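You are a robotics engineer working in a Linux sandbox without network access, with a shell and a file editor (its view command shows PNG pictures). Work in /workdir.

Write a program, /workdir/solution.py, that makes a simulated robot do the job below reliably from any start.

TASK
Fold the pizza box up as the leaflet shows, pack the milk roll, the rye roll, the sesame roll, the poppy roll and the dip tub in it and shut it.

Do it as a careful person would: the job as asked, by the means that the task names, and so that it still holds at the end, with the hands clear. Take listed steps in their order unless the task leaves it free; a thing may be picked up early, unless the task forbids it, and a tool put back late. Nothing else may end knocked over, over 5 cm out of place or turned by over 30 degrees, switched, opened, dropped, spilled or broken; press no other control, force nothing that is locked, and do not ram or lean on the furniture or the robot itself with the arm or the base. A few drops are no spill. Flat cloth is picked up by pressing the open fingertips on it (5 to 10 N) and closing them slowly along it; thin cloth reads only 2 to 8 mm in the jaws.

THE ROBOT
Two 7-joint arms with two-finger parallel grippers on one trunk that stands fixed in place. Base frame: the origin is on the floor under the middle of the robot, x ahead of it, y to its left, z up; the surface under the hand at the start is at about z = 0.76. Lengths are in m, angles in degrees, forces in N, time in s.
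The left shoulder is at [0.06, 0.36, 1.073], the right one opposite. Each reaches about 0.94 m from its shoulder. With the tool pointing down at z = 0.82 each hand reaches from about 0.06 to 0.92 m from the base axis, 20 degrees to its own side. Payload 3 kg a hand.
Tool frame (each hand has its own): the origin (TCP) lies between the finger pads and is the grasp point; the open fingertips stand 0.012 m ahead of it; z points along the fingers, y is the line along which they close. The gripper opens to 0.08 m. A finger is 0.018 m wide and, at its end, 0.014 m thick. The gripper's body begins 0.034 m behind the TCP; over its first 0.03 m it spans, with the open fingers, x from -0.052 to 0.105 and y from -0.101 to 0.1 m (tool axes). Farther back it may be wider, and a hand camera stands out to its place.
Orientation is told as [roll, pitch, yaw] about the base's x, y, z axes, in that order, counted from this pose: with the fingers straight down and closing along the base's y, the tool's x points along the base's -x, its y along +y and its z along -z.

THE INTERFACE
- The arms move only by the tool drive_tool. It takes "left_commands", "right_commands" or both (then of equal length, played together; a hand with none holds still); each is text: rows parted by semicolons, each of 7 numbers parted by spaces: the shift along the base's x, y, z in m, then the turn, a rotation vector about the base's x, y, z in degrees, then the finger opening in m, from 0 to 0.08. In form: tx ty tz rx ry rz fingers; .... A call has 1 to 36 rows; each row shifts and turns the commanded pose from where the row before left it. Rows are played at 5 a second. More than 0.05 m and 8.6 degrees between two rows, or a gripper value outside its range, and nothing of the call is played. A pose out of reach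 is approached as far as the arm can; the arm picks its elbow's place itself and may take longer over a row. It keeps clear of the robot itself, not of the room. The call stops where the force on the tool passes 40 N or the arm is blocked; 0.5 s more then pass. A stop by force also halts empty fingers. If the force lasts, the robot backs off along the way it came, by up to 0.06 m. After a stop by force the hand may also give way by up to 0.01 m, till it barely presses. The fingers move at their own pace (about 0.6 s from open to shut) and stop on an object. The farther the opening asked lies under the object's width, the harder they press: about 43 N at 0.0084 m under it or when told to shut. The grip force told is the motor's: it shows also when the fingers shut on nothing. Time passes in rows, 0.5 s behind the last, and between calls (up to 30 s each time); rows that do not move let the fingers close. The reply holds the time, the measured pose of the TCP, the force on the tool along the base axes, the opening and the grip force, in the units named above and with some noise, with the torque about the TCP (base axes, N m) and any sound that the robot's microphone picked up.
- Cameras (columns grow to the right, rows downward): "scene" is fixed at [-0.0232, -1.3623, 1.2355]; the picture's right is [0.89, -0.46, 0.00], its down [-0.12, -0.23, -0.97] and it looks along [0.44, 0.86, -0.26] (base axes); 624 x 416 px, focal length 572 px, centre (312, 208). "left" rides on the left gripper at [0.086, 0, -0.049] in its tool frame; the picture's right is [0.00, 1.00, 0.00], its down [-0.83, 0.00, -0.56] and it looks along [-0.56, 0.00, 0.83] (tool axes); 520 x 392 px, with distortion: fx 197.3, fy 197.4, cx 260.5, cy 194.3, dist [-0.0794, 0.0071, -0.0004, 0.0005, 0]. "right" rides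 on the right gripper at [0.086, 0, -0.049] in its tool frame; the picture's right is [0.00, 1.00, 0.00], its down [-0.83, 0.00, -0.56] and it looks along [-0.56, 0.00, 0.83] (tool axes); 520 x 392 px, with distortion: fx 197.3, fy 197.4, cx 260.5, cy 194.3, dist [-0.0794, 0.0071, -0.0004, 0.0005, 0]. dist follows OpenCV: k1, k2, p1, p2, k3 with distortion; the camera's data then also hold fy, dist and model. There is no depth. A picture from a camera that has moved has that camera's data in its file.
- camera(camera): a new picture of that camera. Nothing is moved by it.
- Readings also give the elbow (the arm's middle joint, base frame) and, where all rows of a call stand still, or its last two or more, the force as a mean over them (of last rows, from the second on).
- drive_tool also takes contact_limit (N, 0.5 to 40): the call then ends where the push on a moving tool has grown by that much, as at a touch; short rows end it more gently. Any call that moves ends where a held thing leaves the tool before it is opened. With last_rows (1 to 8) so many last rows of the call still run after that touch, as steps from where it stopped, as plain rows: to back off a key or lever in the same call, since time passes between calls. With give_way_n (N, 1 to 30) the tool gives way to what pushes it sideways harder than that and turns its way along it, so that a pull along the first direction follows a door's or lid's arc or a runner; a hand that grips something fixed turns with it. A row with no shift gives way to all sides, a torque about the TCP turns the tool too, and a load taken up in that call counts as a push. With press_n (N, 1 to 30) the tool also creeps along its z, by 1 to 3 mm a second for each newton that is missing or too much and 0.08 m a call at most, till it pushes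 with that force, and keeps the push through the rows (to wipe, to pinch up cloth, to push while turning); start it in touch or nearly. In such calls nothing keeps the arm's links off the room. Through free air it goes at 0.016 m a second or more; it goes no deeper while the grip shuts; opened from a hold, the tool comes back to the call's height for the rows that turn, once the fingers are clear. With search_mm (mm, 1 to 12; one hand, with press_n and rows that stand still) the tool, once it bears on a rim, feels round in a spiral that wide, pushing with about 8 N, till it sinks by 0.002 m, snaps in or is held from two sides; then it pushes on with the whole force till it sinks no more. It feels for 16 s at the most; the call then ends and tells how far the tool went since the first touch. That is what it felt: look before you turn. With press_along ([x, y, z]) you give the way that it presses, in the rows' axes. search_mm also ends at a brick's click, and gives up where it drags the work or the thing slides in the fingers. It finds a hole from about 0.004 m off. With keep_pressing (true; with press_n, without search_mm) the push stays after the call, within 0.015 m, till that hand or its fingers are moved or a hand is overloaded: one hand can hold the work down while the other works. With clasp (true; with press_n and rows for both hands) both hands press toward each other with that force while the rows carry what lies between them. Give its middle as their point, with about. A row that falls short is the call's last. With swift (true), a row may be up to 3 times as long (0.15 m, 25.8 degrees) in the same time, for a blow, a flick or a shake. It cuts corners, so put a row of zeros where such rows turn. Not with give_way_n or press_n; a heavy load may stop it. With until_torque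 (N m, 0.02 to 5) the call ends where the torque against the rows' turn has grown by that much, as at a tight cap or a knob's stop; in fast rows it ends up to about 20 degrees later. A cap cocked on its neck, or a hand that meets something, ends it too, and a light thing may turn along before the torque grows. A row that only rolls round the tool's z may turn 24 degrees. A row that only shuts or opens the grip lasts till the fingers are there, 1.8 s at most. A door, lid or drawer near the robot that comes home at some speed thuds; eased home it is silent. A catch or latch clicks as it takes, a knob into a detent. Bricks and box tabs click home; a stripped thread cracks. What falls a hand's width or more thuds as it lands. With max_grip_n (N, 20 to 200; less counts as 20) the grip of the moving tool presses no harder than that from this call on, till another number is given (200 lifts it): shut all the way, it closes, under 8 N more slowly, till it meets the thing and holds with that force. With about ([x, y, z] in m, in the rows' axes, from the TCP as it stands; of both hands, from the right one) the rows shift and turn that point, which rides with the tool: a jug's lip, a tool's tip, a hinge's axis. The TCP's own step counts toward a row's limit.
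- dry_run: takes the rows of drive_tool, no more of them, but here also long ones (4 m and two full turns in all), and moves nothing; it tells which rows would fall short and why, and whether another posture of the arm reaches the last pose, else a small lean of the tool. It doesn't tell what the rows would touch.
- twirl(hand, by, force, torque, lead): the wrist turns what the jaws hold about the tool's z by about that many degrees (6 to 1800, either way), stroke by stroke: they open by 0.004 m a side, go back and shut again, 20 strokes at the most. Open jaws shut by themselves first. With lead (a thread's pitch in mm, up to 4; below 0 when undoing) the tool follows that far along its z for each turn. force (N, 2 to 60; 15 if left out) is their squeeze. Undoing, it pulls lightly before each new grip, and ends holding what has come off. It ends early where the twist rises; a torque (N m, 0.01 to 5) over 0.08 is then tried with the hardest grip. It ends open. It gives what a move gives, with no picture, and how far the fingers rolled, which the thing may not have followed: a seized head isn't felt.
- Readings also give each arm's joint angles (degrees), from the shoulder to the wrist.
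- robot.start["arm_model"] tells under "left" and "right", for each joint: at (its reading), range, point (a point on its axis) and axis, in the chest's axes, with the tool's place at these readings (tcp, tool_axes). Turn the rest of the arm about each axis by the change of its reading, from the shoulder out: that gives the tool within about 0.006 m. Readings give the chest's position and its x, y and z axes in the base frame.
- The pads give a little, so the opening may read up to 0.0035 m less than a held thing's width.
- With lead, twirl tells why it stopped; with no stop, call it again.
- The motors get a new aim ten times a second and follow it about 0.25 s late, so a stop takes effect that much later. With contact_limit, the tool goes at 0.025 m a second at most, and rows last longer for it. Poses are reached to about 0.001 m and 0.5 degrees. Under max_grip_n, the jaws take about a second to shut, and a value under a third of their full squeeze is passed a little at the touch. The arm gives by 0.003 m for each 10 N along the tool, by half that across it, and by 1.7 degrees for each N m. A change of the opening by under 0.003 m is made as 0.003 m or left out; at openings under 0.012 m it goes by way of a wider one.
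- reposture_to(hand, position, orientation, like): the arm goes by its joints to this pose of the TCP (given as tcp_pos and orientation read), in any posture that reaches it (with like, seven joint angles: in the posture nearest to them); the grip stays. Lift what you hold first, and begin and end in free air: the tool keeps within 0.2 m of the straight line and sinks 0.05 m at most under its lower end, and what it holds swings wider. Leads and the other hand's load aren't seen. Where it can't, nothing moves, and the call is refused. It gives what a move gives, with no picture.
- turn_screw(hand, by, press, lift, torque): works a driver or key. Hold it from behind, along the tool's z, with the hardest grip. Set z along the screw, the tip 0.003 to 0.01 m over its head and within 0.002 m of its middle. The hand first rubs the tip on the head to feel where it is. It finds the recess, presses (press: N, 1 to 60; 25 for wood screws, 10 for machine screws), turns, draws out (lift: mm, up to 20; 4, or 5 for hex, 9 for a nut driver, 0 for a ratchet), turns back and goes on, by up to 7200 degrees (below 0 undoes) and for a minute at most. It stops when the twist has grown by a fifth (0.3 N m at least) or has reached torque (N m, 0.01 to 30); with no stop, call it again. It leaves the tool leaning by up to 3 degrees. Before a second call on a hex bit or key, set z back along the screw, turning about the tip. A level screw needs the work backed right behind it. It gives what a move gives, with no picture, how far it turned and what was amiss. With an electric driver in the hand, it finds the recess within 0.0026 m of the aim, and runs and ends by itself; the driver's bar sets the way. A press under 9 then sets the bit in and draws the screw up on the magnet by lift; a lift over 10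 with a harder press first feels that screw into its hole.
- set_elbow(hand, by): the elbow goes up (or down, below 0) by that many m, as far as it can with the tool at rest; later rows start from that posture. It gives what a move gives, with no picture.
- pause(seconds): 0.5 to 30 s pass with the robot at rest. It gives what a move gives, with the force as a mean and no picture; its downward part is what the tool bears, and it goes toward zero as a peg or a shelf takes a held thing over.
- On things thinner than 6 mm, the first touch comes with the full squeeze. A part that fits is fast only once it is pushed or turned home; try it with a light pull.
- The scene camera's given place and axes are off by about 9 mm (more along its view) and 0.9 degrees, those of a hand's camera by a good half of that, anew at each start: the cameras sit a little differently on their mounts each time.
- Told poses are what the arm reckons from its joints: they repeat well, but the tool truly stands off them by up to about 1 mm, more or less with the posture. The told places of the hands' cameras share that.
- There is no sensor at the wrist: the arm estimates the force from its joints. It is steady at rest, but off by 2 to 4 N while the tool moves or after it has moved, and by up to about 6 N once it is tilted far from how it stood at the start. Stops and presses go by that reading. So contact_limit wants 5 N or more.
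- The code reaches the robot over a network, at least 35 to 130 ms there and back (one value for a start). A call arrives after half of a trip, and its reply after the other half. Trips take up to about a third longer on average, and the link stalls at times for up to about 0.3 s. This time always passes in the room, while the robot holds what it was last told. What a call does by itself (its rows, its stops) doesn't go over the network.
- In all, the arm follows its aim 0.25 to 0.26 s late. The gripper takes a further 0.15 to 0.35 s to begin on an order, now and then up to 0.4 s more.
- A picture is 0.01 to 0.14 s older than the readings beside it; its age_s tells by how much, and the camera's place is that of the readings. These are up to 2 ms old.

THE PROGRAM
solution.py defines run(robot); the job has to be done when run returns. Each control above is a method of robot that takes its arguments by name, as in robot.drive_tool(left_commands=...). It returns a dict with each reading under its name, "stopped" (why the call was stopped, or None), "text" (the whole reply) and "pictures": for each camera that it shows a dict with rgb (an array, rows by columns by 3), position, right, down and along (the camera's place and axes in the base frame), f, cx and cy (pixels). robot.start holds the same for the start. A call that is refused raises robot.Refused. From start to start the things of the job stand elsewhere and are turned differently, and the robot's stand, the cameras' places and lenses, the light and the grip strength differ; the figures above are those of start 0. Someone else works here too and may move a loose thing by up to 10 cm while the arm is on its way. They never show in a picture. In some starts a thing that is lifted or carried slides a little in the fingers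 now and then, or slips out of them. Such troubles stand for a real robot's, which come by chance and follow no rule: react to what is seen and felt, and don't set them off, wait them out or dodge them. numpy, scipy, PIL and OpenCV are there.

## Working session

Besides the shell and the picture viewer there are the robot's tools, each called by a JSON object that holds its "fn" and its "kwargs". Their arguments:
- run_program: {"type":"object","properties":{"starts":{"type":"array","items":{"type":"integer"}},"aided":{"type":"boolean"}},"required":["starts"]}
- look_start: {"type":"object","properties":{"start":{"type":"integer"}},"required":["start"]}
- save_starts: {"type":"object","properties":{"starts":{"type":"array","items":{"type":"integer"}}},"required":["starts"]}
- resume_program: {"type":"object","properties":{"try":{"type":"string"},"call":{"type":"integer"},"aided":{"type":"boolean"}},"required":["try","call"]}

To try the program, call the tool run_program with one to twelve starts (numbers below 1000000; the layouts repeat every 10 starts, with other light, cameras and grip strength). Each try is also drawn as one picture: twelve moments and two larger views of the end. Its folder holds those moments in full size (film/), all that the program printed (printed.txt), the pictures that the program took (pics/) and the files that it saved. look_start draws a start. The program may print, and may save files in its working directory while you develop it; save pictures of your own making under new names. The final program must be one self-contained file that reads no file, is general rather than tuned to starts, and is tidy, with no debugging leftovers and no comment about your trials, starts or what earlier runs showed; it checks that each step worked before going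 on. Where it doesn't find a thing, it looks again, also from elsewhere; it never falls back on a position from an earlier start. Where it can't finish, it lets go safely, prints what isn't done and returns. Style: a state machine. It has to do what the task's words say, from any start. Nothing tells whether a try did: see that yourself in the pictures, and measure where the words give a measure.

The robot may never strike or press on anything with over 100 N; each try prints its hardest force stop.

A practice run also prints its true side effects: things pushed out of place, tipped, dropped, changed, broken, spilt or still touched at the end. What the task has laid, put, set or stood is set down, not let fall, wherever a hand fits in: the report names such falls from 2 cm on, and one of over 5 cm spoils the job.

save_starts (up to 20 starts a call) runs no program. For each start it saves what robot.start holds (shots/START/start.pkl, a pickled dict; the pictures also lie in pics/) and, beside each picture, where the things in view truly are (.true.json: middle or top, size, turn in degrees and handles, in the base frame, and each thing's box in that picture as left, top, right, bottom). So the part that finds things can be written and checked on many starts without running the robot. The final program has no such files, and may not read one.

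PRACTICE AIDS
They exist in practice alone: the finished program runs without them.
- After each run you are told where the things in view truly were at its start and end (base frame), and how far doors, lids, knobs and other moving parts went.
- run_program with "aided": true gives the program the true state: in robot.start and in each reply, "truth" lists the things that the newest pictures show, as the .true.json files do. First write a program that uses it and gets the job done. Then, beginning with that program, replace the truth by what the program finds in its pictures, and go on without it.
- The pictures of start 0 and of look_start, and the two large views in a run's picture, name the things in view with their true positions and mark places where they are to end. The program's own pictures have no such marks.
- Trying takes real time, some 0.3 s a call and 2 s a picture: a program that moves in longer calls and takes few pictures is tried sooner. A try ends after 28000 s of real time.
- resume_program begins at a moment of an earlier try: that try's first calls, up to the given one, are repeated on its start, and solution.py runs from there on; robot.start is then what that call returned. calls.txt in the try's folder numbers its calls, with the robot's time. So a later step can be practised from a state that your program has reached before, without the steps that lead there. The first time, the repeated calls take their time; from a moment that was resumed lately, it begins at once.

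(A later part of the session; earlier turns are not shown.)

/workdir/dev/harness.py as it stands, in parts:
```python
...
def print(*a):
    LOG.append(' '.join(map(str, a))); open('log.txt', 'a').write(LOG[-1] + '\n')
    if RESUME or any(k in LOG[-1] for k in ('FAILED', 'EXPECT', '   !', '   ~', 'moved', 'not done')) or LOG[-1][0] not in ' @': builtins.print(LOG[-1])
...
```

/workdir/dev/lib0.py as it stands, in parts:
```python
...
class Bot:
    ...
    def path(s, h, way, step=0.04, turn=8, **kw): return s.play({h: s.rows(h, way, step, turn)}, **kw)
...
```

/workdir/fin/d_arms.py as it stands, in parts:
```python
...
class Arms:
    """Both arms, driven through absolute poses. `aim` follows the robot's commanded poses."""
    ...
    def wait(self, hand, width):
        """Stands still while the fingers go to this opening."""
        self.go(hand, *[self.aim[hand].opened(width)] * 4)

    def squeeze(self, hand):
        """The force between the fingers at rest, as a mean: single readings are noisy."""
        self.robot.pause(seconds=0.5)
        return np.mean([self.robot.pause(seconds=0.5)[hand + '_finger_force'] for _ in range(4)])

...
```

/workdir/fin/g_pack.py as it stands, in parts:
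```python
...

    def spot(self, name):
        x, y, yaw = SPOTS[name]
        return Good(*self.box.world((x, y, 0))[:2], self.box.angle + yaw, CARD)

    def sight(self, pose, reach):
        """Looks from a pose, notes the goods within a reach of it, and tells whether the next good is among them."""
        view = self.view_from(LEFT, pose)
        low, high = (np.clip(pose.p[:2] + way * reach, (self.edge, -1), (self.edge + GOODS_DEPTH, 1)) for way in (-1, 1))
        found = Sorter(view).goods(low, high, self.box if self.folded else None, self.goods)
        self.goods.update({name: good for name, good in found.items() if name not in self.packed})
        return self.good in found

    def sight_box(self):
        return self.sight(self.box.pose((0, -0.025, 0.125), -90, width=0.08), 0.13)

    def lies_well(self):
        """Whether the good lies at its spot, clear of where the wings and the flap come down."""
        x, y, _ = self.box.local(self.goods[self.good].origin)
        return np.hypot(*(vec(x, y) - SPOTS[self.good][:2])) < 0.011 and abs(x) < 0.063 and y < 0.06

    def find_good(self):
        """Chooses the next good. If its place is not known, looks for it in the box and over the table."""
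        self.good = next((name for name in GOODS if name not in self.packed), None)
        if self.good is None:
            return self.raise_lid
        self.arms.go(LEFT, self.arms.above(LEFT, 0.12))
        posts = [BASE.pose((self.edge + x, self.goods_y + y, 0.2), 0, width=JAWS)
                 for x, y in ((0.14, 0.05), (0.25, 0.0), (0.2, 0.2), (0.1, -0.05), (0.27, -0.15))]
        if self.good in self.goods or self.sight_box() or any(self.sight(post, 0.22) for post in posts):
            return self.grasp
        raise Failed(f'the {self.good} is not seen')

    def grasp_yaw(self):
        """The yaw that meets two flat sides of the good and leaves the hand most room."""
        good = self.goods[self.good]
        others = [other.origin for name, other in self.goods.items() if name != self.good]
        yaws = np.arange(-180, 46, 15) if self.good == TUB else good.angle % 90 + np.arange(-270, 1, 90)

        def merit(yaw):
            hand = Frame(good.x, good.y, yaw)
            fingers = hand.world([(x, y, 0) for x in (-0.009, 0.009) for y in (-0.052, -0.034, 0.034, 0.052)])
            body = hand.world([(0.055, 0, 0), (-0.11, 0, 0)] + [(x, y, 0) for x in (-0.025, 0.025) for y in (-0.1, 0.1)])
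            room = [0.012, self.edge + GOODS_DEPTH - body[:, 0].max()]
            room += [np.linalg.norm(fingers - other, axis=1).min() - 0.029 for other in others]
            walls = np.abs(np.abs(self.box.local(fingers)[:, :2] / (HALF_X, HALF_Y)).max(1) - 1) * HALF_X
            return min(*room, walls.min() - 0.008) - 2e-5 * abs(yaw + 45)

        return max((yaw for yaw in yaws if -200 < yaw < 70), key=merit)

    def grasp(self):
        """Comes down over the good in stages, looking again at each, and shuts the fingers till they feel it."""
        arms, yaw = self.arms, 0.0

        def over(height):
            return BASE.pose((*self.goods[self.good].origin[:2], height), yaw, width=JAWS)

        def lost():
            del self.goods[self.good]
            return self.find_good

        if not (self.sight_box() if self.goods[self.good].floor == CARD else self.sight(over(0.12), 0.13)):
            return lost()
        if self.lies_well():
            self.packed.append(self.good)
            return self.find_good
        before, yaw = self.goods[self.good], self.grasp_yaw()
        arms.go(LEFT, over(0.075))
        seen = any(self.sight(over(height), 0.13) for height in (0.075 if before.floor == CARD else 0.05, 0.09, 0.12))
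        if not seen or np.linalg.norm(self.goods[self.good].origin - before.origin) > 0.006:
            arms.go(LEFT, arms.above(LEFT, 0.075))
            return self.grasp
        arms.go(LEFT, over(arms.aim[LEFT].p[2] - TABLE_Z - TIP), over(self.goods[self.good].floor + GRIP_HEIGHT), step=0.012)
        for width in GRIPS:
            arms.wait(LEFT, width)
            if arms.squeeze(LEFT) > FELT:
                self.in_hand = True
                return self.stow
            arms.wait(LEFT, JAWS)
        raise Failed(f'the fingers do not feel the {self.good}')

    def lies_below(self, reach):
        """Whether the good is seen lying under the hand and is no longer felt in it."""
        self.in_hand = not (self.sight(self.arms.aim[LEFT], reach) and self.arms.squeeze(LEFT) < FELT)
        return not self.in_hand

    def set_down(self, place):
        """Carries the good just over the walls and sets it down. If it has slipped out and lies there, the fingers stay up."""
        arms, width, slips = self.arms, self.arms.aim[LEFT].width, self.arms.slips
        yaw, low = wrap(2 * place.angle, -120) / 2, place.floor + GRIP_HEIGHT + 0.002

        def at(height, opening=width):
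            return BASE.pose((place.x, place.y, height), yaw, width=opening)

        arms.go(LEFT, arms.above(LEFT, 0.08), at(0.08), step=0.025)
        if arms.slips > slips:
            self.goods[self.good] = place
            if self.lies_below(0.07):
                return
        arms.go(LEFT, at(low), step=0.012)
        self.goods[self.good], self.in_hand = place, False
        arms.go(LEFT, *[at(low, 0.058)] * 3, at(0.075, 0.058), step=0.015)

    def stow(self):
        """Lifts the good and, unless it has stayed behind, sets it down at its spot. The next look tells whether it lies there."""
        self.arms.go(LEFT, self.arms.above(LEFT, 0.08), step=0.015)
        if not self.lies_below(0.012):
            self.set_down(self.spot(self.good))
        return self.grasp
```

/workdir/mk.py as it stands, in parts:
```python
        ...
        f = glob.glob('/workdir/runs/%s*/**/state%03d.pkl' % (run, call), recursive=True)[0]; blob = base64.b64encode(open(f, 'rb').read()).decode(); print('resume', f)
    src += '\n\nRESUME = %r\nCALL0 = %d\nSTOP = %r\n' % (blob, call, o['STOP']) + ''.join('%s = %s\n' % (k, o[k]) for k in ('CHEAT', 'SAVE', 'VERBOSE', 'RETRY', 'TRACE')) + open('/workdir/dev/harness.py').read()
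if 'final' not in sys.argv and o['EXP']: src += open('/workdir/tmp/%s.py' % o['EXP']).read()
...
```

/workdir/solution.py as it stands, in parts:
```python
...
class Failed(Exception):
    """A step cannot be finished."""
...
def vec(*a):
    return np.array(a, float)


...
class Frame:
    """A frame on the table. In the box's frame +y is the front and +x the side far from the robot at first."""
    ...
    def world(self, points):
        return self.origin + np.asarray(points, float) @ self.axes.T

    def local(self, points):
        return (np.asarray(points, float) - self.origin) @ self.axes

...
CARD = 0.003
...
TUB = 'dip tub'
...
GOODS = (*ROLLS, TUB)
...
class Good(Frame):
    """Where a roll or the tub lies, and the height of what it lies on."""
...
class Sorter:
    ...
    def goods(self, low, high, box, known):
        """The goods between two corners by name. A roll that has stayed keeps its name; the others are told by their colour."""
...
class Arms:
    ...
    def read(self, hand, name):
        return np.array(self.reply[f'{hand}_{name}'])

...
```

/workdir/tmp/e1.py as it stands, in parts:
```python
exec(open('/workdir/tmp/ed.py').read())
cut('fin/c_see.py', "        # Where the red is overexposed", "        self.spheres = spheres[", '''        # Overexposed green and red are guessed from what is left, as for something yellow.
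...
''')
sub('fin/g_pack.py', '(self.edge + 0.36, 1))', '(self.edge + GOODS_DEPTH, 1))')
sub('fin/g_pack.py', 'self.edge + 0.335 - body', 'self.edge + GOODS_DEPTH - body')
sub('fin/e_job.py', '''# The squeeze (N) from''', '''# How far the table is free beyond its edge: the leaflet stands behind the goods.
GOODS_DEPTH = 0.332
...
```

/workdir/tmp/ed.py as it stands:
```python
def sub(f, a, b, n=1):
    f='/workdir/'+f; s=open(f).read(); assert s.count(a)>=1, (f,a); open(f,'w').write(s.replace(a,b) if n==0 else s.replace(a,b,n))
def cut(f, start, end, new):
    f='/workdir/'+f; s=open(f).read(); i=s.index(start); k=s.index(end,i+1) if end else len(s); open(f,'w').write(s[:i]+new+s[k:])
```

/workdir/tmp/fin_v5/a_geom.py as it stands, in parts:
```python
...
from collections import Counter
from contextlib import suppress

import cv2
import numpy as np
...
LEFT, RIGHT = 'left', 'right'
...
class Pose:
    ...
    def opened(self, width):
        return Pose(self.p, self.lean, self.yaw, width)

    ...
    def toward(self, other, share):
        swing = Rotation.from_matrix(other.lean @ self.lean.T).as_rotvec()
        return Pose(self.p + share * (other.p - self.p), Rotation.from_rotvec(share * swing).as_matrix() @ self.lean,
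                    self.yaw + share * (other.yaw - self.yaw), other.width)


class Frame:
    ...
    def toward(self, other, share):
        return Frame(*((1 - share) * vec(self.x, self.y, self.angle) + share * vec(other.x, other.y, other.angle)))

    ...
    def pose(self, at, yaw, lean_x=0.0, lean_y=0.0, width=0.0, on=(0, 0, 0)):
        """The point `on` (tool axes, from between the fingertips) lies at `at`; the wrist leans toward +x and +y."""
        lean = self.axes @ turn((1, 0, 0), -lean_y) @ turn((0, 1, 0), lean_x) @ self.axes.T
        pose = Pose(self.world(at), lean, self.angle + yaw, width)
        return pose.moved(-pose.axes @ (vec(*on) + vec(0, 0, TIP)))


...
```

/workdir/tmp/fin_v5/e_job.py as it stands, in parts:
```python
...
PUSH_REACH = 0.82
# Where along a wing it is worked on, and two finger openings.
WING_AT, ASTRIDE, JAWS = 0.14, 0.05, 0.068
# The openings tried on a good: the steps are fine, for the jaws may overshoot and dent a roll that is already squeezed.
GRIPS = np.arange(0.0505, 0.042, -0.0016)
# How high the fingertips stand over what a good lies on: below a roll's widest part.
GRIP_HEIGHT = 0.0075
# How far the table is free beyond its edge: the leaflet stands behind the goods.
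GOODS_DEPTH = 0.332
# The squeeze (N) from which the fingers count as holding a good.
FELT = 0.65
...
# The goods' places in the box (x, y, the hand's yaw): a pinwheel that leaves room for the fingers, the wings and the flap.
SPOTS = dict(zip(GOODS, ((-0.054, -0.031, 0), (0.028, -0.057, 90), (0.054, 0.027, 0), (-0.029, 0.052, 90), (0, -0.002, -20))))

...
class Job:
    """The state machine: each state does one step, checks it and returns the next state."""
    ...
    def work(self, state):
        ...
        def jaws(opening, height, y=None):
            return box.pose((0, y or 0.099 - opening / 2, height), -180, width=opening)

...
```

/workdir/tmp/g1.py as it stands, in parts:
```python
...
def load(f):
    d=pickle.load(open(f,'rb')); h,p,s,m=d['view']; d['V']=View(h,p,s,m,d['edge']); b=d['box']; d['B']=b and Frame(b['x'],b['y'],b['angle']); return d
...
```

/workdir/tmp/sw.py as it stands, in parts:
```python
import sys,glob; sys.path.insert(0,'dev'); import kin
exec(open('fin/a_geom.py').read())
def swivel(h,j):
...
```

```bash
cd /workdir && python - <<'EOF'
exec(open('/workdir/tmp/ed.py').read())
cut('fin/g_pack.py','    def spot(self, name):','    def sight(self, pose, reach):','''    def room(self, hand, width):
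        """How far the fingers, this far open and down at a place, stay from the walls and from the other goods."""
        def fingers(*depths):
            return hand.world([(x, side * (width / 2 + y), 0) for x in (-0.009, 0.009) for side in (-1, 1) for y in depths])

        x, y, _ = self.box.local(fingers(0, 0.0264)).T
        beyond = np.max([abs(x) - 0.09, y - 0.086, -y - 0.0915], 0)
        room = [-beyond.max() if hand.floor == CARD else beyond.min() - 0.012]
        for other in (good.origin for name, good in self.goods.items() if name != self.good):
            room += [np.linalg.norm(fingers(0, 0.009, 0.018) - other, axis=1).min() - 0.029,
                     np.linalg.norm(hand.origin - other) - 0.054]
        return min(room)

    def spot(self):
        """The good's place in the box: the first free one of the pinwheel, or else the nearest to it that has room."""
        grid = [(x, y, yaw) for x in np.linspace(-0.055, 0.055, 23) for y in np.linspace(-0.061, 0.054, 24)
                for yaw in range(-60, 91, 30)]

        def place(x, y, yaw):
            return Good(*self.box.world((x, y, 0))[:2], self.box.angle + yaw, CARD)

        def off(spot):
            return np.linalg.norm((vec(*spot) - SPOTS) * (1, 1, 1e-4), axis=1).min()

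        for spot in (*SPOTS, *sorted(grid, key=off)):
            if self.room(place(*spot), RELEASE) > 0.001:
                return place(*spot)
        raise Failed(f'the box has no room for the {self.good}')

''')
cut('fin/g_pack.py','    def lies_well(self):','    def find_good(self):','''    def may_stay(self):
        """Whether the good lies in the box, at its spot or where the fingers have no room to take it again."""
        good = self.goods[self.good]
        return good.floor == CARD and (self.room(self.best_grasp(), JAWS) < 0.001
                                       or np.linalg.norm(good.origin - self.spot().origin) < 0.009)

''')
cut('fin/g_pack.py','    def grasp_yaw(self):','    def grasp(self):','''    def best_grasp(self):
        """The hand's place on the good, at the yaw that meets two flat sides and leaves most room."""
        good = self.goods[self.good]
        yaws = np.arange(-180, 46, 15) if self.good == TUB else good.angle % 90 + np.arange(-270, 1, 90)

        def merit(hand):
            body = hand.world([(0.055, 0, 0), (-0.11, 0, 0)] + [(x, y, 0) for x in (-0.025, 0.025) for y in (-0.1, 0.1)])
            room = min(0.012, self.room(hand, JAWS), self.edge + GOODS_DEPTH - body[:, 0].max())
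            return room - 2e-5 * abs(hand.angle + 45)

        return max((Good(good.x, good.y, yaw, good.floor) for yaw in yaws if -200 < yaw < 70), key=merit)

''')
sub('fin/g_pack.py','self.lies_well()','self.may_stay()')
sub('fin/g_pack.py','self.grasp_yaw()','self.best_grasp().angle')
sub('fin/g_pack.py','self.spot(self.good)','self.spot()')
sub('fin/g_pack.py','at(low, 0.058)] * 3, at(0.075, 0.058)','at(low, RELEASE)] * 3, at(0.075, RELEASE)')
sub('fin/e_job.py','''# Where along a wing it is worked on, and two finger openings.
WING_AT, ASTRIDE, JAWS = 0.14, 0.05, 0.068''','''# Where along a wing it is worked on.
WING_AT = 0.14
# Finger openings: astride the lid's hinge, before taking a good, and after setting it down.
ASTRIDE, JAWS, RELEASE = 0.05, 0.068, 0.058''')
sub('fin/e_job.py','''SPOTS = dict(zip(GOODS, ((-0.054, -0.031, 0), (0.028, -0.057, 90), (0.054, 0.027, 0), (-0.029, 0.052, 90), (0, -0.002, -20))))''',
'''SPOTS = ((-0.054, -0.031, 0), (0.028, -0.057, 90), (0.054, 0.027, 0), (-0.029, 0.052, 90), (0, -0.002, -20))''')
sub('dev/harness.py','SPOTS[self.good][:2]','SPOTS[GOODS.index(self.good)][:2]')
EOF
python mk.py final && cat > tmp/t2.py <<'EOF'
import sys,time; sys.path.insert(0,'/workdir')
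from solution import *
rng=np.random.default_rng(0)
def job():
    j=Job.__new__(Job); j.box=Frame(.55,-.105,0); j.edge=.44; j.goods={}; return j
def trial(k,drop,noise=.0013):
    j=job(); log=[]
    for i,name in enumerate(GOODS):
        j.good=name
        try: s=j.spot()
        except Failed: return None,log
        if i==k:
            g=Good(*j.box.world((*drop,0))[:2],rng.uniform(-10,10),CARD)
            if any(np.linalg.norm(g.origin-o.origin)<.053 for o in j.goods.values()): return 'on',log
            j.goods[name]=g
            if j.may_stay(): log.append('left'); continue
            log.append('regrasp')
        j.goods[name]=Good(s.x+rng.normal()*noise,s.y+rng.normal()*noise,s.angle,CARD)
        log.append(tuple(np.round((*j.box.local(s.origin)[:2]*1000,s.angle)).astype(int).tolist()))
        assert j.may_stay()
    return 'ok',log
from collections import Counter
t=time.time(); print(Counter(tuple(trial(-1,None)[1]) for _ in range(40)).most_common(6),(time.time()-t)/40)
for k in range(5):
    C=Counter(); t=time.time()
    for _ in range(40):
        sx,sy,_y=SPOTS[k]; y=rng.uniform(sy,.06); gx=rng.uniform(-.06,.1) if k<4 else .16
        x=np.clip(sx+(gx-sx)*(y-sy)/(.22-sy),-.063,.063)
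        r,log=trial(k,(x,y)); C[r,'left' in log]+=1
        if r is None: print('   none',k,round(x,3),round(y,3),log)
    print(k,dict(C),round((time.time()-t)/40,2))
EOF
python tmp/t2.py
```

```text
[(((-54, -31, 0), (28, -57, 90), (54, 27, 0), (-29, 52, 90), (0, -2, -20)), 37), (((-54, -31, 0), (28, -57, 90), (54, 27, 0), (-29, 52, 90)), 3)] 0.2016891658306122
   none 0 -0.036 0.001 ['regrasp', (-54, -31, 0), (28, -57, 90), (54, 27, 0), (-29, 52, 90)]
   none 0 -0.045 -0.011 ['regrasp', (-54, -31, 0), (28, -57, 90), (54, 27, 0), (-29, 52, 90)]
   none 0 -0.034 0.04 ['left', (28, -57, 90), (54, 27, 0), (-50, -31, 30)]
   none 0 -0.033 0.047 ['left', (-54, -31, 0), (28, -57, 90), (54, 27, 0)]
   none 0 -0.032 0.036 ['left', (28, -57, 90), (54, 27, 0), (-50, -31, 30)]
   none 0 -0.055 0.001 ['regrasp', (-54, -31, 0), (28, -57, 90), (54, 27, 0), (-29, 52, 90)]
   none 0 -0.036 0.006 ['regrasp', (-54, -31, 0), (28, -57, 90), (54, 27, 0), (-29, 52, 90)]
0 {('ok', True): 5, ('ok', False): 28, (None, False): 4, (None, True): 3} 0.25
   none 1 0.007 0.013 [(-54, -31, 0), 'regrasp', (28, -57, 90), (54, 27, 0), (-29, 52, 90)]
   none 1 0.031 -0.046 [(-54, -31, 0), 'left', (-29, 52, 90), (55, 29, 0)]
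   none 1 0.024 -0.041 [(-54, -31, 0), 'left', (-29, 52, 90), (55, 29, 0)]
   none 1 0.026 -0.044 [(-54, -31, 0), 'left', (54, 27, 0), (-29, 52, 90)]
   none 1 0.031 -0.042 [(-54, -31, 0), 'left', (-29, 52, 90), (50, 29, 30)]
   none 1 0.031 0.042 [(-54, -31, 0), 'left', (28, -57, 90), (-10, -1, 0)]
   none 1 0.022 -0.033 [(-54, -31, 0), 'left', (-29, 52, 90), (50, 29, 30)]
   none 1 0.035 0.031 [(-54, -31, 0), 'left', (28, -57, 90), (-30, 49, -60)]
   none 1 0.028 -0.038 [(-54, -31, 0), 'left', (-29, 52, 90), (50, 29, 30)]
   none 1 0.023 -0.038 [(-54, -31, 0), 'left', (-29, 52, 90), (55, 29, 0)]
   none 1 0.016 -0.017 [(-54, -31, 0), 'regrasp', (28, -57, 90), (54, 27, 0), (-29, 52, 90)]
   none 1 0.026 -0.022 [(-54, -31, 0), 'regrasp', (28, -57, 90), (54, 27, 0), (-29, 52, 90)]
   none 1 0.027 -0.013 [(-54, -31, 0), 'regrasp', (28, -57, 90), (54, 27, 0), (-29, 52, 90)]
1 {('ok', False): 21, (None, False): 4, ('ok', True): 6, (None, True): 9} 0.27
   none 2 0.053 0.04 [(-54, -31, 0), (28, -57, 90), 'left', (-29, 52, 90)]
   none 2 0.046 0.042 [(-54, -31, 0), (28, -57, 90), 'left', (-30, 49, 60)]
   none 2 0.052 0.032 [(-54, -31, 0), (28, -57, 90), 'left', (-29, 52, 90)]
   none 2 0.052 0.032 [(-54, -31, 0), (28, -57, 90), 'left', (-29, 52, 90)]
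   none 2 0.046 0.043 [(-54, -31, 0), (28, -57, 90), 'left', (-30, 49, 60)]
   none 2 0.053 0.035 [(-54, -31, 0), (28, -57, 90), 'left', (-29, 52, 90)]
   none 2 0.052 0.039 [(-54, -31, 0), (28, -57, 90), 'left', (-29, 52, 90)]
   none 2 0.052 0.033 [(-54, -31, 0), (28, -57, 90), 'left', (-29, 52, 90)]
2 {('ok', True): 32, (None, True): 8} 0.23
   none 3 -0.026 0.06 [(-54, -31, 0), (28, -57, 90), (54, 27, 0), 'left']
   none 3 -0.03 0.059 [(-54, -31, 0), (28, -57, 90), (54, 27, 0), 'left']
   none 3 -0.029 0.055 [(-54, -31, 0), (28, -57, 90), (54, 27, 0), 'left']
   none 3 -0.029 0.06 [(-54, -31, 0), (28, -57, 90), (54, 27, 0), 'left']
   none 3 -0.029 0.056 [(-54, -31, 0), (28, -57, 90), (54, 27, 0), 'left']
3 {('ok', True): 35, (None, True): 5} 0.21
   none 4 0.009 0.01 [(-54, -31, 0), (28, -57, 90), (54, 27, 0), (-29, 52, 90)]
   none 4 0.021 0.027 [(-54, -31, 0), (28, -57, 90), (54, 27, 0), (-29, 52, 90)]
   none 4 0.023 0.03 [(-54, -31, 0), (28, -57, 90), (54, 27, 0), (-29, 52, 90)]
   none 4 0.014 0.017 [(-54, -31, 0), (28, -57, 90), (54, 27, 0), (-29, 52, 90)]
4 {('on', False): 33, (None, False): 4, ('ok', True): 3} 0.18
```

```bash
cd /workdir && python - <<'EOF'
exec(open('/workdir/tmp/ed.py').read())
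sub('fin/g_pack.py','''min() - 0.029,
                     np.linalg.norm(hand.origin - other) - 0.054]''','''min() - 0.026,
                     np.linalg.norm(hand.origin - other) - 0.052]''')
sub('fin/g_pack.py','self.room(place(*spot), RELEASE) > 0.001','self.room(place(*spot), GRIPS[0]) > 0')
sub('fin/g_pack.py','self.room(self.best_grasp(), JAWS) < 0.001','self.room(self.best_grasp(), JAWS) < 0')
EOF
python mk.py final && sed -i 's/range(40)/range(100)/g; s/)\/40/)\/100/g' tmp/t2.py && python tmp/t2.py
```

```text
[(((-54, -31, 0), (28, -57, 90), (54, 27, 0), (-29, 52, 90), (0, -2, -20)), 100)] 0.19760953426361083
   none 0 -0.03 0.038 ['left', (-54, -31, 0), (28, -57, 90), (54, 27, 0)]
   none 0 -0.032 0.031 ['left', (28, -57, 90), (54, 27, 0), (-55, -31, 30)]
   none 0 -0.037 0.032 ['left', (28, -57, 90), (54, 27, 0), (-55, -31, 30)]
0 {('ok', True): 27, ('ok', False): 70, (None, True): 3} 0.22
   none 1 0.034 0.031 [(-54, -31, 0), 'left', (28, -57, 90), (-35, 54, 90)]
   none 1 0.029 -0.036 [(-54, -31, 0), 'left', (-29, 52, 90), (55, 29, 0)]
   none 1 0.031 -0.034 [(-54, -31, 0), 'left', (-29, 52, 90), (55, 29, 30)]
   none 1 0.032 -0.04 [(-54, -31, 0), 'left', (54, 27, 0), (-29, 52, 90)]
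   none 1 0.03 -0.042 [(-54, -31, 0), 'left', (54, 27, 0), (-29, 52, 90)]
   none 1 0.03 -0.042 [(-54, -31, 0), 'left', (54, 27, 0), (-29, 52, 90)]
   none 1 0.029 -0.044 [(-54, -31, 0), 'left', (54, 27, 0), (-29, 52, 90)]
   none 1 0.039 0.034 [(-54, -31, 0), 'left', (28, -57, 90), (-29, 52, 90)]
   none 1 0.03 -0.031 [(-54, -31, 0), 'left', (-29, 52, 90), (55, 29, 30)]
   none 1 0.031 -0.035 [(-54, -31, 0), 'left', (-29, 52, 90), (55, 29, 30)]
1 {('ok', True): 22, ('ok', False): 68, (None, True): 10} 0.24
2 {('ok', True): 100} 0.2
3 {('ok', False): 3, ('ok', True): 97} 0.22
4 {('on', False): 81, ('ok', True): 17, ('ok', False): 2} 0.2
```

```bash
cd /workdir && python - <<'EOF'
exec(open('/workdir/tmp/ed.py').read())
sub('fin/g_pack.py','''    def room(self, hand, width):''','''    def jaws(self):
        return JAWS_IN_BOX if self.goods[self.good].floor == CARD else JAWS

    def room(self, hand, width):''')
sub('fin/g_pack.py','self.room(self.best_grasp(), JAWS)','self.room(self.best_grasp(), self.jaws())')
sub('fin/g_pack.py','self.room(hand, JAWS)','self.room(hand, self.jaws())')
sub('fin/g_pack.py','height), yaw, width=JAWS)','height), yaw, width=self.jaws())')
sub('fin/g_pack.py','arms.wait(LEFT, JAWS)','arms.wait(LEFT, self.jaws())')
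sub('fin/g_pack.py','RELEASE','JAWS_IN_BOX',0)
sub('fin/e_job.py','''# Finger openings: astride the lid's hinge, before taking a good, and after setting it down.
ASTRIDE, JAWS, RELEASE =''','''# Finger openings: astride the lid's hinge, round a good on the table, and round one in the box.
ASTRIDE, JAWS, JAWS_IN_BOX =''')
EOF
python mk.py final && python tmp/t2.py; cat fin/g_pack.py
```

```text
[(((-54, -31, 0), (28, -57, 90), (54, 27, 0), (-29, 52, 90), (0, -2, -20)), 100)] 0.2595297956466675
0 {('ok', True): 24, ('ok', False): 76} 0.27
1 {('ok', True): 20, ('ok', False): 80} 0.28
2 {('ok', True): 100} 0.22
3 {('ok', True): 97, ('ok', False): 3} 0.24
4 {('on', False): 85, ('ok', True): 13, ('ok', False): 2} 0.21

    # ------------------------------------------------------------ packing

    def jaws(self):
        return JAWS_IN_BOX if self.goods[self.good].floor == CARD else JAWS

    def room(self, hand, width):
        """How far the fingers, this far open and down at a place, stay from the walls and from the other goods."""
        def fingers(*depths):
            return hand.world([(x, side * (width / 2 + y), 0) for x in (-0.009, 0.009) for side in (-1, 1) for y in depths])

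        x, y, _ = self.box.local(fingers(0, 0.0264)).T
        beyond = np.max([abs(x) - 0.09, y - 0.086, -y - 0.0915], 0)
        room = [-beyond.max() if hand.floor == CARD else beyond.min() - 0.012]
        for other in (good.origin for name, good in self.goods.items() if name != self.good):
            room += [np.linalg.norm(fingers(0, 0.009, 0.018) - other, axis=1).min() - 0.026,
                     np.linalg.norm(hand.origin - other) - 0.052]
        return min(room)

    def spot(self):
        """The good's place in the box: the first free one of the pinwheel, or else the nearest to it that has room."""
        grid = [(x, y, yaw) for x in np.linspace(-0.055, 0.055, 23) for y in np.linspace(-0.061, 0.054, 24)
                for yaw in range(-60, 91, 30)]

        def place(x, y, yaw):
            return Good(*self.box.world((x, y, 0))[:2], self.box.angle + yaw, CARD)

        def off(spot):
            return np.linalg.norm((vec(*spot) - SPOTS) * (1, 1, 1e-4), axis=1).min()

        for spot in (*SPOTS, *sorted(grid, key=off)):
            if self.room(place(*spot), GRIPS[0]) > 0:
                return place(*spot)
        raise Failed(f'the box has no room for the {self.good}')

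    def sight(self, pose, reach):
        """Looks from a pose, notes the goods within a reach of it, and tells whether the next good is among them."""
        view = self.view_from(LEFT, pose)
        low, high = (np.clip(pose.p[:2] + way * reach, (self.edge, -1), (self.edge + GOODS_DEPTH, 1)) for way in (-1, 1))
        found = Sorter(view).goods(low, high, self.box if self.folded else None, self.goods)
        self.goods.update({name: good for name, good in found.items() if name not in self.packed})
        return self.good in found

    def sight_box(self):
        return self.sight(self.box.pose((0, -0.025, 0.125), -90, width=0.08), 0.13)

    def may_stay(self):
        """Whether the good lies in the box, at its spot or where the fingers have no room to take it again."""
        good = self.goods[self.good]
        return good.floor == CARD and (self.room(self.best_grasp(), self.jaws()) < 0
                                       or np.linalg.norm(good.origin - self.spot().origin) < 0.009)

    def find_good(self):
        """Chooses the next good. If its place is not known, looks for it in the box and over the table."""
        self.good = next((name for name in GOODS if name not in self.packed), None)
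        if self.good is None:
            return self.raise_lid
        self.arms.go(LEFT, self.arms.above(LEFT, 0.12))
        posts = [BASE.pose((self.edge + x, self.goods_y + y, 0.2), 0, width=JAWS)
                 for x, y in ((0.14, 0.05), (0.25, 0.0), (0.2, 0.2), (0.1, -0.05), (0.27, -0.15))]
        if self.good in self.goods or self.sight_box() or any(self.sight(post, 0.22) for post in posts):
            return self.grasp
        raise Failed(f'the {self.good} is not seen')

    def best_grasp(self):
        """The hand's place on the good, at the yaw that meets two flat sides and leaves most room."""
        good = self.goods[self.good]
        yaws = np.arange(-180, 46, 15) if self.good == TUB else good.angle % 90 + np.arange(-270, 1, 90)

        def merit(hand):
            body = hand.world([(0.055, 0, 0), (-0.11, 0, 0)] + [(x, y, 0) for x in (-0.025, 0.025) for y in (-0.1, 0.1)])
            room = min(0.012, self.room(hand, self.jaws()), self.edge + GOODS_DEPTH - body[:, 0].max())
            return room - 2e-5 * abs(hand.angle + 45)

        return max((Good(good.x, good.y, yaw, good.floor) for yaw in yaws if -200 < yaw < 70), key=merit)

    def grasp(self):
        """Comes down over the good in stages, looking again at each, and shuts the fingers till they feel it."""
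        arms, yaw = self.arms, 0.0

        def over(height):
            return BASE.pose((*self.goods[self.good].origin[:2], height), yaw, width=self.jaws())

        def lost():
            del self.goods[self.good]
            return self.find_good

        if not (self.sight_box() if self.goods[self.good].floor == CARD else self.sight(over(0.12), 0.13)):
            return lost()
        if self.may_stay():
            self.packed.append(self.good)
            return self.find_good
        before, yaw = self.goods[self.good], self.best_grasp().angle
        arms.go(LEFT, over(0.075))
        seen = any(self.sight(over(height), 0.13) for height in (0.075 if before.floor == CARD else 0.05, 0.09, 0.12))
        if not seen or np.linalg.norm(self.goods[self.good].origin - before.origin) > 0.006:
            arms.go(LEFT, arms.above(LEFT, 0.075))
            return self.grasp
        arms.go(LEFT, over(arms.aim[LEFT].p[2] - TABLE_Z - TIP), over(self.goods[self.good].floor + GRIP_HEIGHT), step=0.012)
        for width in GRIPS:
            arms.wait(LEFT, width)
            if arms.squeeze(LEFT) > FELT:
                self.in_hand = True
                return self.stow
            arms.wait(LEFT, self.jaws())
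        raise Failed(f'the fingers do not feel the {self.good}')

    def lies_below(self, reach):
        """Whether the good is seen lying under the hand and is no longer felt in it."""
        self.in_hand = not (self.sight(self.arms.aim[LEFT], reach) and self.arms.squeeze(LEFT) < FELT)
        return not self.in_hand

    def set_down(self, place):
        """Carries the good just over the walls and sets it down. If it has slipped out and lies there, the fingers stay up."""
        arms, width, slips = self.arms, self.arms.aim[LEFT].width, self.arms.slips
        yaw, low = wrap(2 * place.angle, -120) / 2, place.floor + GRIP_HEIGHT + 0.002

        def at(height, opening=width):
            return BASE.pose((place.x, place.y, height), yaw, width=opening)

        arms.go(LEFT, arms.above(LEFT, 0.08), at(0.08), step=0.025)
        if arms.slips > slips:
            self.goods[self.good] = place
            if self.lies_below(0.07):
                return
        arms.go(LEFT, at(low), step=0.012)
        self.goods[self.good], self.in_hand = place, False
        arms.go(LEFT, *[at(low, JAWS_IN_BOX)] * 3, at(0.075, JAWS_IN_BOX), step=0.015)

    def stow(self):
        """Lifts the good and, unless it has stayed behind, sets it down at its spot. The next look tells whether it lies there."""
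        self.arms.go(LEFT, self.arms.above(LEFT, 0.08), step=0.015)
        if not self.lies_below(0.012):
            self.set_down(self.spot())
        return self.grasp
```

```bash
cd /workdir && python - <<'EOF'
exec(open('/workdir/tmp/ed.py').read())
cut('fin/g_pack.py','    def room(self, hand, width):','    def sight(self, pose, reach):','''    def gap(self, points):
        """How far these points stay from the other goods."""
        others = [good.origin for name, good in self.goods.items() if name != self.good]
        return min((np.linalg.norm(points - other, axis=-1).min() - GOOD_RADIUS for other in others), default=np.inf)

    def room(self, hand, width):
        """How far the fingers, this far open and down at a place, stay from the walls and from the other goods."""
        def fingers(*depths):
            return hand.world([(x, side * (width / 2 + y), 0) for x in (-0.009, 0.009) for side in (-1, 1) for y in depths])

        x, y, _ = self.box.local(fingers(0, 0.0264)).T
        beyond = np.max([abs(x) - 0.09, y - 0.086, -y - 0.0915], 0)
        return min(-beyond.max() if hand.floor == CARD else beyond.min() - 0.012, self.gap(fingers(0, 0.009, 0.018)))

    def spot(self):
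        """The good's place in the box: the first free one of the pinwheel, or else the nearest to it that has room."""
        grid = product(np.linspace(-0.055, 0.055, 23), np.linspace(-0.061, 0.054, 24), range(-60, 91, 30))
        spares = sorted(grid, key=lambda spot: np.linalg.norm((vec(*spot) - SPOTS) * (1, 1, 1e-4), axis=1).min())
        for x, y, yaw in (*SPOTS, *spares):
            place = Good(*self.box.world((x, y, 0))[:2], self.box.angle + yaw, CARD)
            if self.gap(place.origin) > GOOD_RADIUS and self.room(place, GRIPS[0]) > 0:
                return place
        raise Failed(f'the box has no room for the {self.good}')

''')
sub('fin/a_geom.py','from contextlib import suppress\n','from contextlib import suppress\nfrom itertools import product\n')
sub('fin/e_job.py','''# How high the fingertips stand over what a good lies on: below a roll's widest part.
GRIP_HEIGHT = 0.0075
''','''# How high the fingertips stand over what a good lies on: below a roll's widest part.
GRIP_HEIGHT = 0.0075
GOOD_RADIUS = 0.026
''')
sub('fin/e_job.py','''# The openings tried on a good''','''# Half the width of a roll or the tub.
GOOD_RADIUS = 0.026
# The openings tried on a good''')
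sub('fin/e_job.py','''GRIP_HEIGHT = 0.0075
GOOD_RADIUS = 0.026
''','''GRIP_HEIGHT = 0.0075
''')
EOF
python mk.py final && python tmp/t2.py; python mk.py RESUME=124_start3075@318 EXP=x63 VERBOSE=0 RETRY=1
```

```text
[(((-54, -31, 0), (28, -57, 90), (54, 27, 0), (-29, 52, 90), (0, -2, -20)), 100)] 0.2226750898361206
0 {('ok', True): 24, ('ok', False): 76} 0.25
1 {('ok', True): 20, ('ok', False): 80} 0.26
2 {('ok', True): 100} 0.22
3 {('ok', True): 97, ('ok', False): 3} 0.24
4 {('on', False): 85, ('ok', True): 13, ('ok', False): 2} 0.22
resume /workdir/runs/124_start3075/state318.pkl
```

{"fn": "resume_program", "kwargs": {"try": "124_start3075", "call": 318, "aided": true}}

```text
start 3075: the program ran to its end; ended at 937 s after 182 calls; force stops 0; side effects: knot roll broken; knot roll was dropped, not set down; picture: runs/134_start3075/film.png
truly, at the start (base frame, m): pizza box middle [0.717, -0.247, 0.761], turned -176.0 degrees; milk roll middle [0.582, 0.175, 0.782], turned -87.0 degrees; pizza box inside top [0.717, -0.248, 0.763], turned -176.0 degrees; rye roll middle [0.587, 0.092, 0.781], turned -62.0 degrees; sesame roll middle [0.668, 0.18, 0.781], turned -37.0 degrees; poppy roll middle [0.672, 0.096, 0.781], turned -12.0 degrees; dip tub middle [0.775, 0.09, 0.773], turned -90.0 degrees; pizza box right side middle [0.599, -0.256, 0.761], turned to 0.0 degrees (shut 90.0, open 0.0); pizza box right front ear middle [0.59, -0.133, 0.761], turned to -0.0 degrees (shut 90.0, open 0.0); bread board middle [0.627, 0.136, 0.764], turned -87.0 degrees; pizza box front wall middle [0.707, -0.124, 0.761], turned to -0.0 degrees (shut 90.0, open 0.0); pizza box right back ear middle [0.608, -0.378, 0.761], turned to 0.0 degrees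 (shut 90.0, open 0.0); pizza box wall top middle [0.705, -0.094, 0.761], turned to -0.0 degrees (shut 90.0, open 0.0); pizza box inner wall middle [0.703, -0.065, 0.761], turned to -0.0 degrees (shut 90.0, open 0.0); pizza box back wall middle [0.726, -0.37, 0.761], turned to -0.0 degrees (shut 90.0, open 0.0); pizza box leaflet middle [0.93, 0.21, 0.893], turned -75.0 degrees
truly, at the end (base frame, m): pizza box wall top middle [0.619, -0.01, 0.815], turned to 87.7 degrees (shut 90.0, open 0.0); pizza box lid middle [0.618, -0.11, 0.813], turned to 93.2 degrees (shut 90.0, open 0.0); pizza box lid flap middle [0.619, -0.018, 0.79], turned to 86.6 degrees (shut 90.0, open 0.0); pizza box inner wall middle [0.619, -0.013, 0.789], turned to 91.5 degrees (shut 90.0, open 0.0); pizza box front wall middle [0.619, -0.006, 0.788], turned to 89.5 degrees (shut 90.0, open 0.0); pizza box right lid wing middle [0.531, -0.106, 0.792], turned to 91.5 degrees (shut 90.0, open 0.0); pizza box right side middle [0.526, -0.102, 0.788], turned to 89.8 degrees (shut 90.0, open 0.0); pizza box left side middle [0.709, -0.104, 0.788], turned to 90.4 degrees (shut 90.0, open 0.0); pizza box back wall middle [0.616, -0.201, 0.788], turned to 87.7 degrees (shut 90.0, open 0.0); bread board middle [0.627, 0.136, 0.764], turned -87.0 degrees; pizza box leaflet middle [0.93, 0.21, 0.893], turned -75.0 degrees
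truly, parts that move: pizza box right side turns from 90 (shut) to 0 (open) degrees: 0 at the start, 0 to 89.8 on the way, 89.8 at the end; pizza box right front ear turns from 90 (shut) to 0 (open) degrees: -0 at the start, -0 to 89.6 on the way, 89.6 at the end; pizza box front wall turns from 90 (shut) to 0 (open) degrees: -0 at the start, -0 to 89.6 on the way, 89.5 at the end; pizza box right back ear turns from 90 (shut) to 0 (open) degrees: 0 at the start, 0 to 90 on the way, 89.5 at the end; pizza box wall top turns from 90 (shut) to 0 (open) degrees: -0 at the start, -0 to 87.8 on the way, 87.7 at the end; pizza box inner wall turns from 90 (shut) to 0 (open) degrees: -0 at the start, -0 to 91.5 on the way, 91.5 at the end; pizza box back wall turns from 90 (shut) to 0 (open) degrees: -0 at the start, -0 to 90.5 on the way, 87.7 at the end; pizza box lid flap turns from 90 (shut) to 0 (open) degrees: 49.6 at the start, 49.4 to 96.4 on the way, 86.6 at the end
yaw -1 floor 0.003/0.003 lies [-6. 30.] tilt 0
   see 334 rye roll [-0.  1.] yaw 3 floor 0.003/0.003 lies [-6. 30.] tilt 0
   feel 50.5 50.5/0.1 50.5/0.0 50.5/0.0 50.5/0.1 50.5/0.0 50.5/0.0 = 0.03
   feel 48.9 49.0/1.7 49.0/1.7 49.0/1.6 49.0/1.2 49.0/1.7 49.0/1.2 = 1.43
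@348 stow
@354 grasp
   see 356 rye roll [ 1. -0.] yaw 0 floor 0.003/0.003 lies [ 0. -0.] tilt 0
@356 find_good
@357 grasp
   see 359 sesame roll [-0.  0.] yaw 3 floor 0.008/0.008 
   see 362 sesame roll [-0.  1.] yaw 0 floor 0.008/0.008 
   feel 50.5 49.9/0.1 49.9/0.1 49.9/0.2 49.9/0.1 49.9/0.1 49.9/0.1 = 0.12
   feel 48.9 49.0/0.5 49.0/0.1 49.0/1.0 49.0/0.2 49.0/0.3 49.0/0.4 = 0.47
   - 378 grasp stopped in row 4 (left hand): the held thing left the tool; the commanded pose is now the 
   feel 47.3 47.0/0.3 47.3/1.7 47.3/0.9 47.3/0.5 47.3/0.4 47.3/0.6 = 0.60
   - 386 grasp stopped in row 4 (left hand): the held thing left the tool; the commanded pose is now the 
   feel 45.7 45.5/2.2 45.5/1.4 45.5/1.3 45.5/1.9 45.5/1.4 45.5/1.7 = 1.57
@392 stow
   injected slip sesame roll
   ! stayed behind 398 sesame roll
   feel 45.7 45.5/0.1 45.5/0.0 45.5/0.1 45.5/0.0 45.5/0.1 45.5/0.1 = 0.08
@403 grasp
   see 405 sesame roll [ 1. -1.] yaw -1 floor 0.003/0.003 lies [-0. 21.] tilt 0
@405 find_good
@406 grasp
   see 408 poppy roll [0. 1.] yaw 1 floor 0.008/0.008 
   see 411 poppy roll [1. 0.] yaw -3 floor 0.008/0.008 
   feel 50.5 50.5/0.1 50.5/0.2 50.5/0.0 50.5/0.0 50.5/0.1 50.5/0.1 = 0.05
   feel 48.9 48.7/0.0 48.7/0.2 48.7/0.1 48.7/0.2 48.7/0.4 48.7/0.0 = 0.18
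   feel 47.3 47.3/0.8 47.3/0.6 47.3/0.6 47.3/0.5 47.3/0.2 47.3/0.6 = 0.47
   - 434 grasp stopped in row 4 (left hand): the held thing left the tool; the commanded pose is now the 
   feel 45.7 45.5/1.7 45.5/1.6 45.5/1.0 45.5/1.1 45.5/0.9 45.5/0.7 = 0.93
@440 stow
   injected slip poppy roll
@448 grasp
   moved poppy roll [23.  8.] 0.0 hand z 0.125
   see 450 poppy roll [ 2. -1.] yaw 1 floor 0.003/0.000 lies [23.  8.] tilt 0
@450 find_good
@451 grasp
   see 453 dip tub [0. 0.] yaw -4 floor 0.000/0.000 
   see 456 dip tub [-0.  1.] yaw -8 floor 0.000/0.000 
   feel 50.5 51.9/17.9 51.9/18.9 51.9/18.4 51.9/18.3 51.9/18.3 51.9/18.5 = 18.38
@463 stow
@469 grasp
   see 471 dip tub [ 1. -1.] yaw 12 floor 0.003/0.003 lies [ 5. -4.] tilt 0
@471 find_good
@471 raise_lid
   look 476 (0.612 -0.105 -0.2) err -0.3 0.0 -0.7 269/308 | bw 24/? lid -0/-2
@482 tuck_flap
@491 press_lid
   look 500 (0.618 -0.103 -0.9) err -0.0 -0.2 -0.3 367/443 | bw 89/88 lid 90/93
```

```bash
cd /workdir && ls runs/134_start3075/*.pkl | grep goods | tail -9 | tr '\n' ' '; python - <<'EOF'
import pickle,cv2,numpy as np,glob
fs=sorted(glob.glob('/workdir/runs/134_start3075/goods44*.pkl')+glob.glob('/workdir/runs/134_start3075/goods450.pkl')+glob.glob('/workdir/runs/134_start3075/goods471.pkl'))[-3:]
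print(fs)
cv2.imwrite('/workdir/tmp/v.png',np.hstack([pickle.load(open(f,'rb'))['view'][1]['rgb'][...,::-1] for f in fs]))
EOF
```

```text
runs/134_start3075/goods411.pkl runs/134_start3075/goods443.pkl runs/134_start3075/goods446.pkl runs/134_start3075/goods450.pkl runs/134_start3075/goods453.pkl runs/134_start3075/goods456.pkl runs/134_start3075/goods466.pkl runs/134_start3075/goods471.pkl runs/134_start3075/goods491.pkl ['/workdir/runs/134_start3075/goods446.pkl', '/workdir/runs/134_start3075/goods450.pkl', '/workdir/runs/134_start3075/goods471.pkl']
```

View /workdir/tmp/v.png

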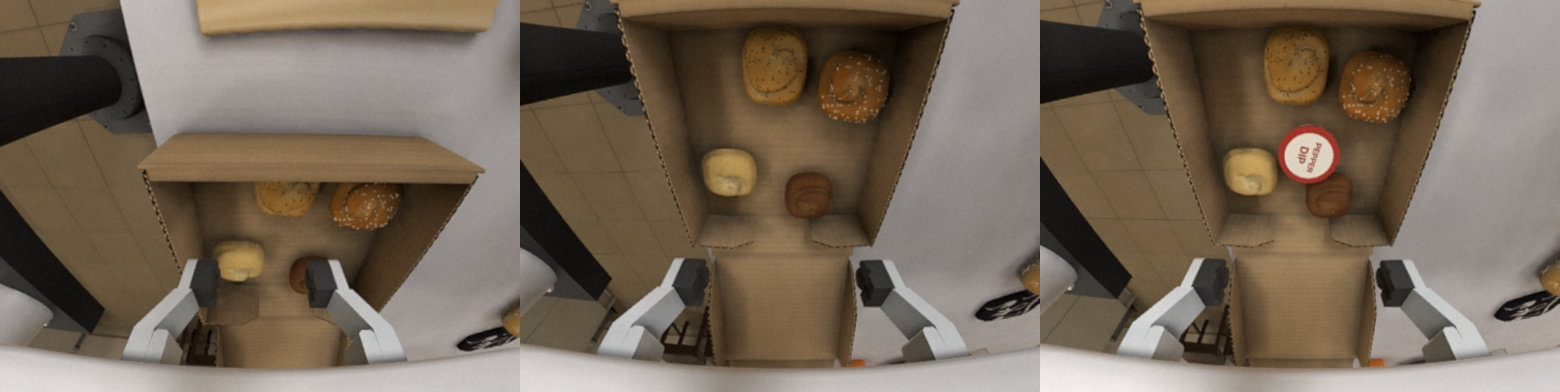

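```bash
cd /workdir && python - <<'EOF'
exec(open('/workdir/tmp/ed.py').read())
sub('fin/g_pack.py','''        return self.sight(self.box.pose((0, -0.025, 0.125), -90, width=0.08), 0.13)''','''        return self.sight(self.box.pose((0, -0.025, 0.125), -90, width=self.arms.aim[LEFT].width), 0.13)''')
sub('fin/g_pack.py','''    def lies_below(self, reach):
        """Whether the good is seen lying under the hand and is no longer felt in it."""
        self.in_hand = not (self.sight(self.arms.aim[LEFT], reach) and self.arms.squeeze(LEFT) < FELT)
        return not self.in_hand
''','''    def has_left_hand(self, seen_lying):
        """The good counts as lost only if it is seen lying somewhere and is no longer felt."""
        self.in_hand = not (seen_lying and self.arms.squeeze(LEFT) < FELT)
        return not self.in_hand
''')
sub('fin/g_pack.py','''            if self.lies_below(0.07):
                return
''','''            if self.is_lost(self.sight_box()):
                return
            arms.go(LEFT, at(0.08), step=0.025)
''')
sub('fin/g_pack.py','def has_left_hand(','def is_lost(')
sub('fin/g_pack.py','if not self.lies_below(0.012):','if not self.is_lost(self.sight(self.arms.aim[LEFT], 0.012)):')
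sub('fin/g_pack.py','If it has slipped out and lies there, the fingers stay up.','If it has slipped into the box, the fingers stay up.')
sub('fin/g_pack.py','''        def lost():
            del self.goods[self.good]
            return self.find_good

        if not (self.sight_box() if self.goods[self.good].floor == CARD else self.sight(over(0.12), 0.13)):
            return lost()
''','''        if not (self.sight_box() if self.goods[self.good].floor == CARD else self.sight(over(0.12), 0.13)):
            del self.goods[self.good]
            return self.find_good
''')
EOF
cat > tmp/x63.py <<'EOF'


def exp(job):
    """Lets chosen goods go near the end of their carry, as a slip would; None: only the report, the good stays in the hand."""
    arms, real, done = job.arms, Arms.go, set()
    SHORT = {'rye roll': 0.1, 'sesame roll': None, 'poppy roll': 0.015, 'dip tub': None}
    def go(self, hand, *poses, **pace):
        if job.state == 'stow' and pace.get('step') == 0.025 and job.good in SHORT and job.good not in done:
            done.add(job.good); a, b = poses
            if SHORT[job.good]:
                near = a.toward(b, 1 - SHORT[job.good] / np.linalg.norm(b.p - a.p))
                real(self, hand, a, near, near, *[near.opened(0.07)] * 4, *[near] * 4, b, **pace)
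            else: real(self, hand, *poses, **pace)
            self.slips += 1; print('   injected slip', job.good)
        else: real(self, hand, *poses, **pace)
    Arms.go = go
    job.work(job.stow)
EOF
python mk.py RESUME=124_start3075@318 EXP=x63 VERBOSE=0 RETRY=1
```

```text
resume /workdir/runs/124_start3075/state318.pkl
```

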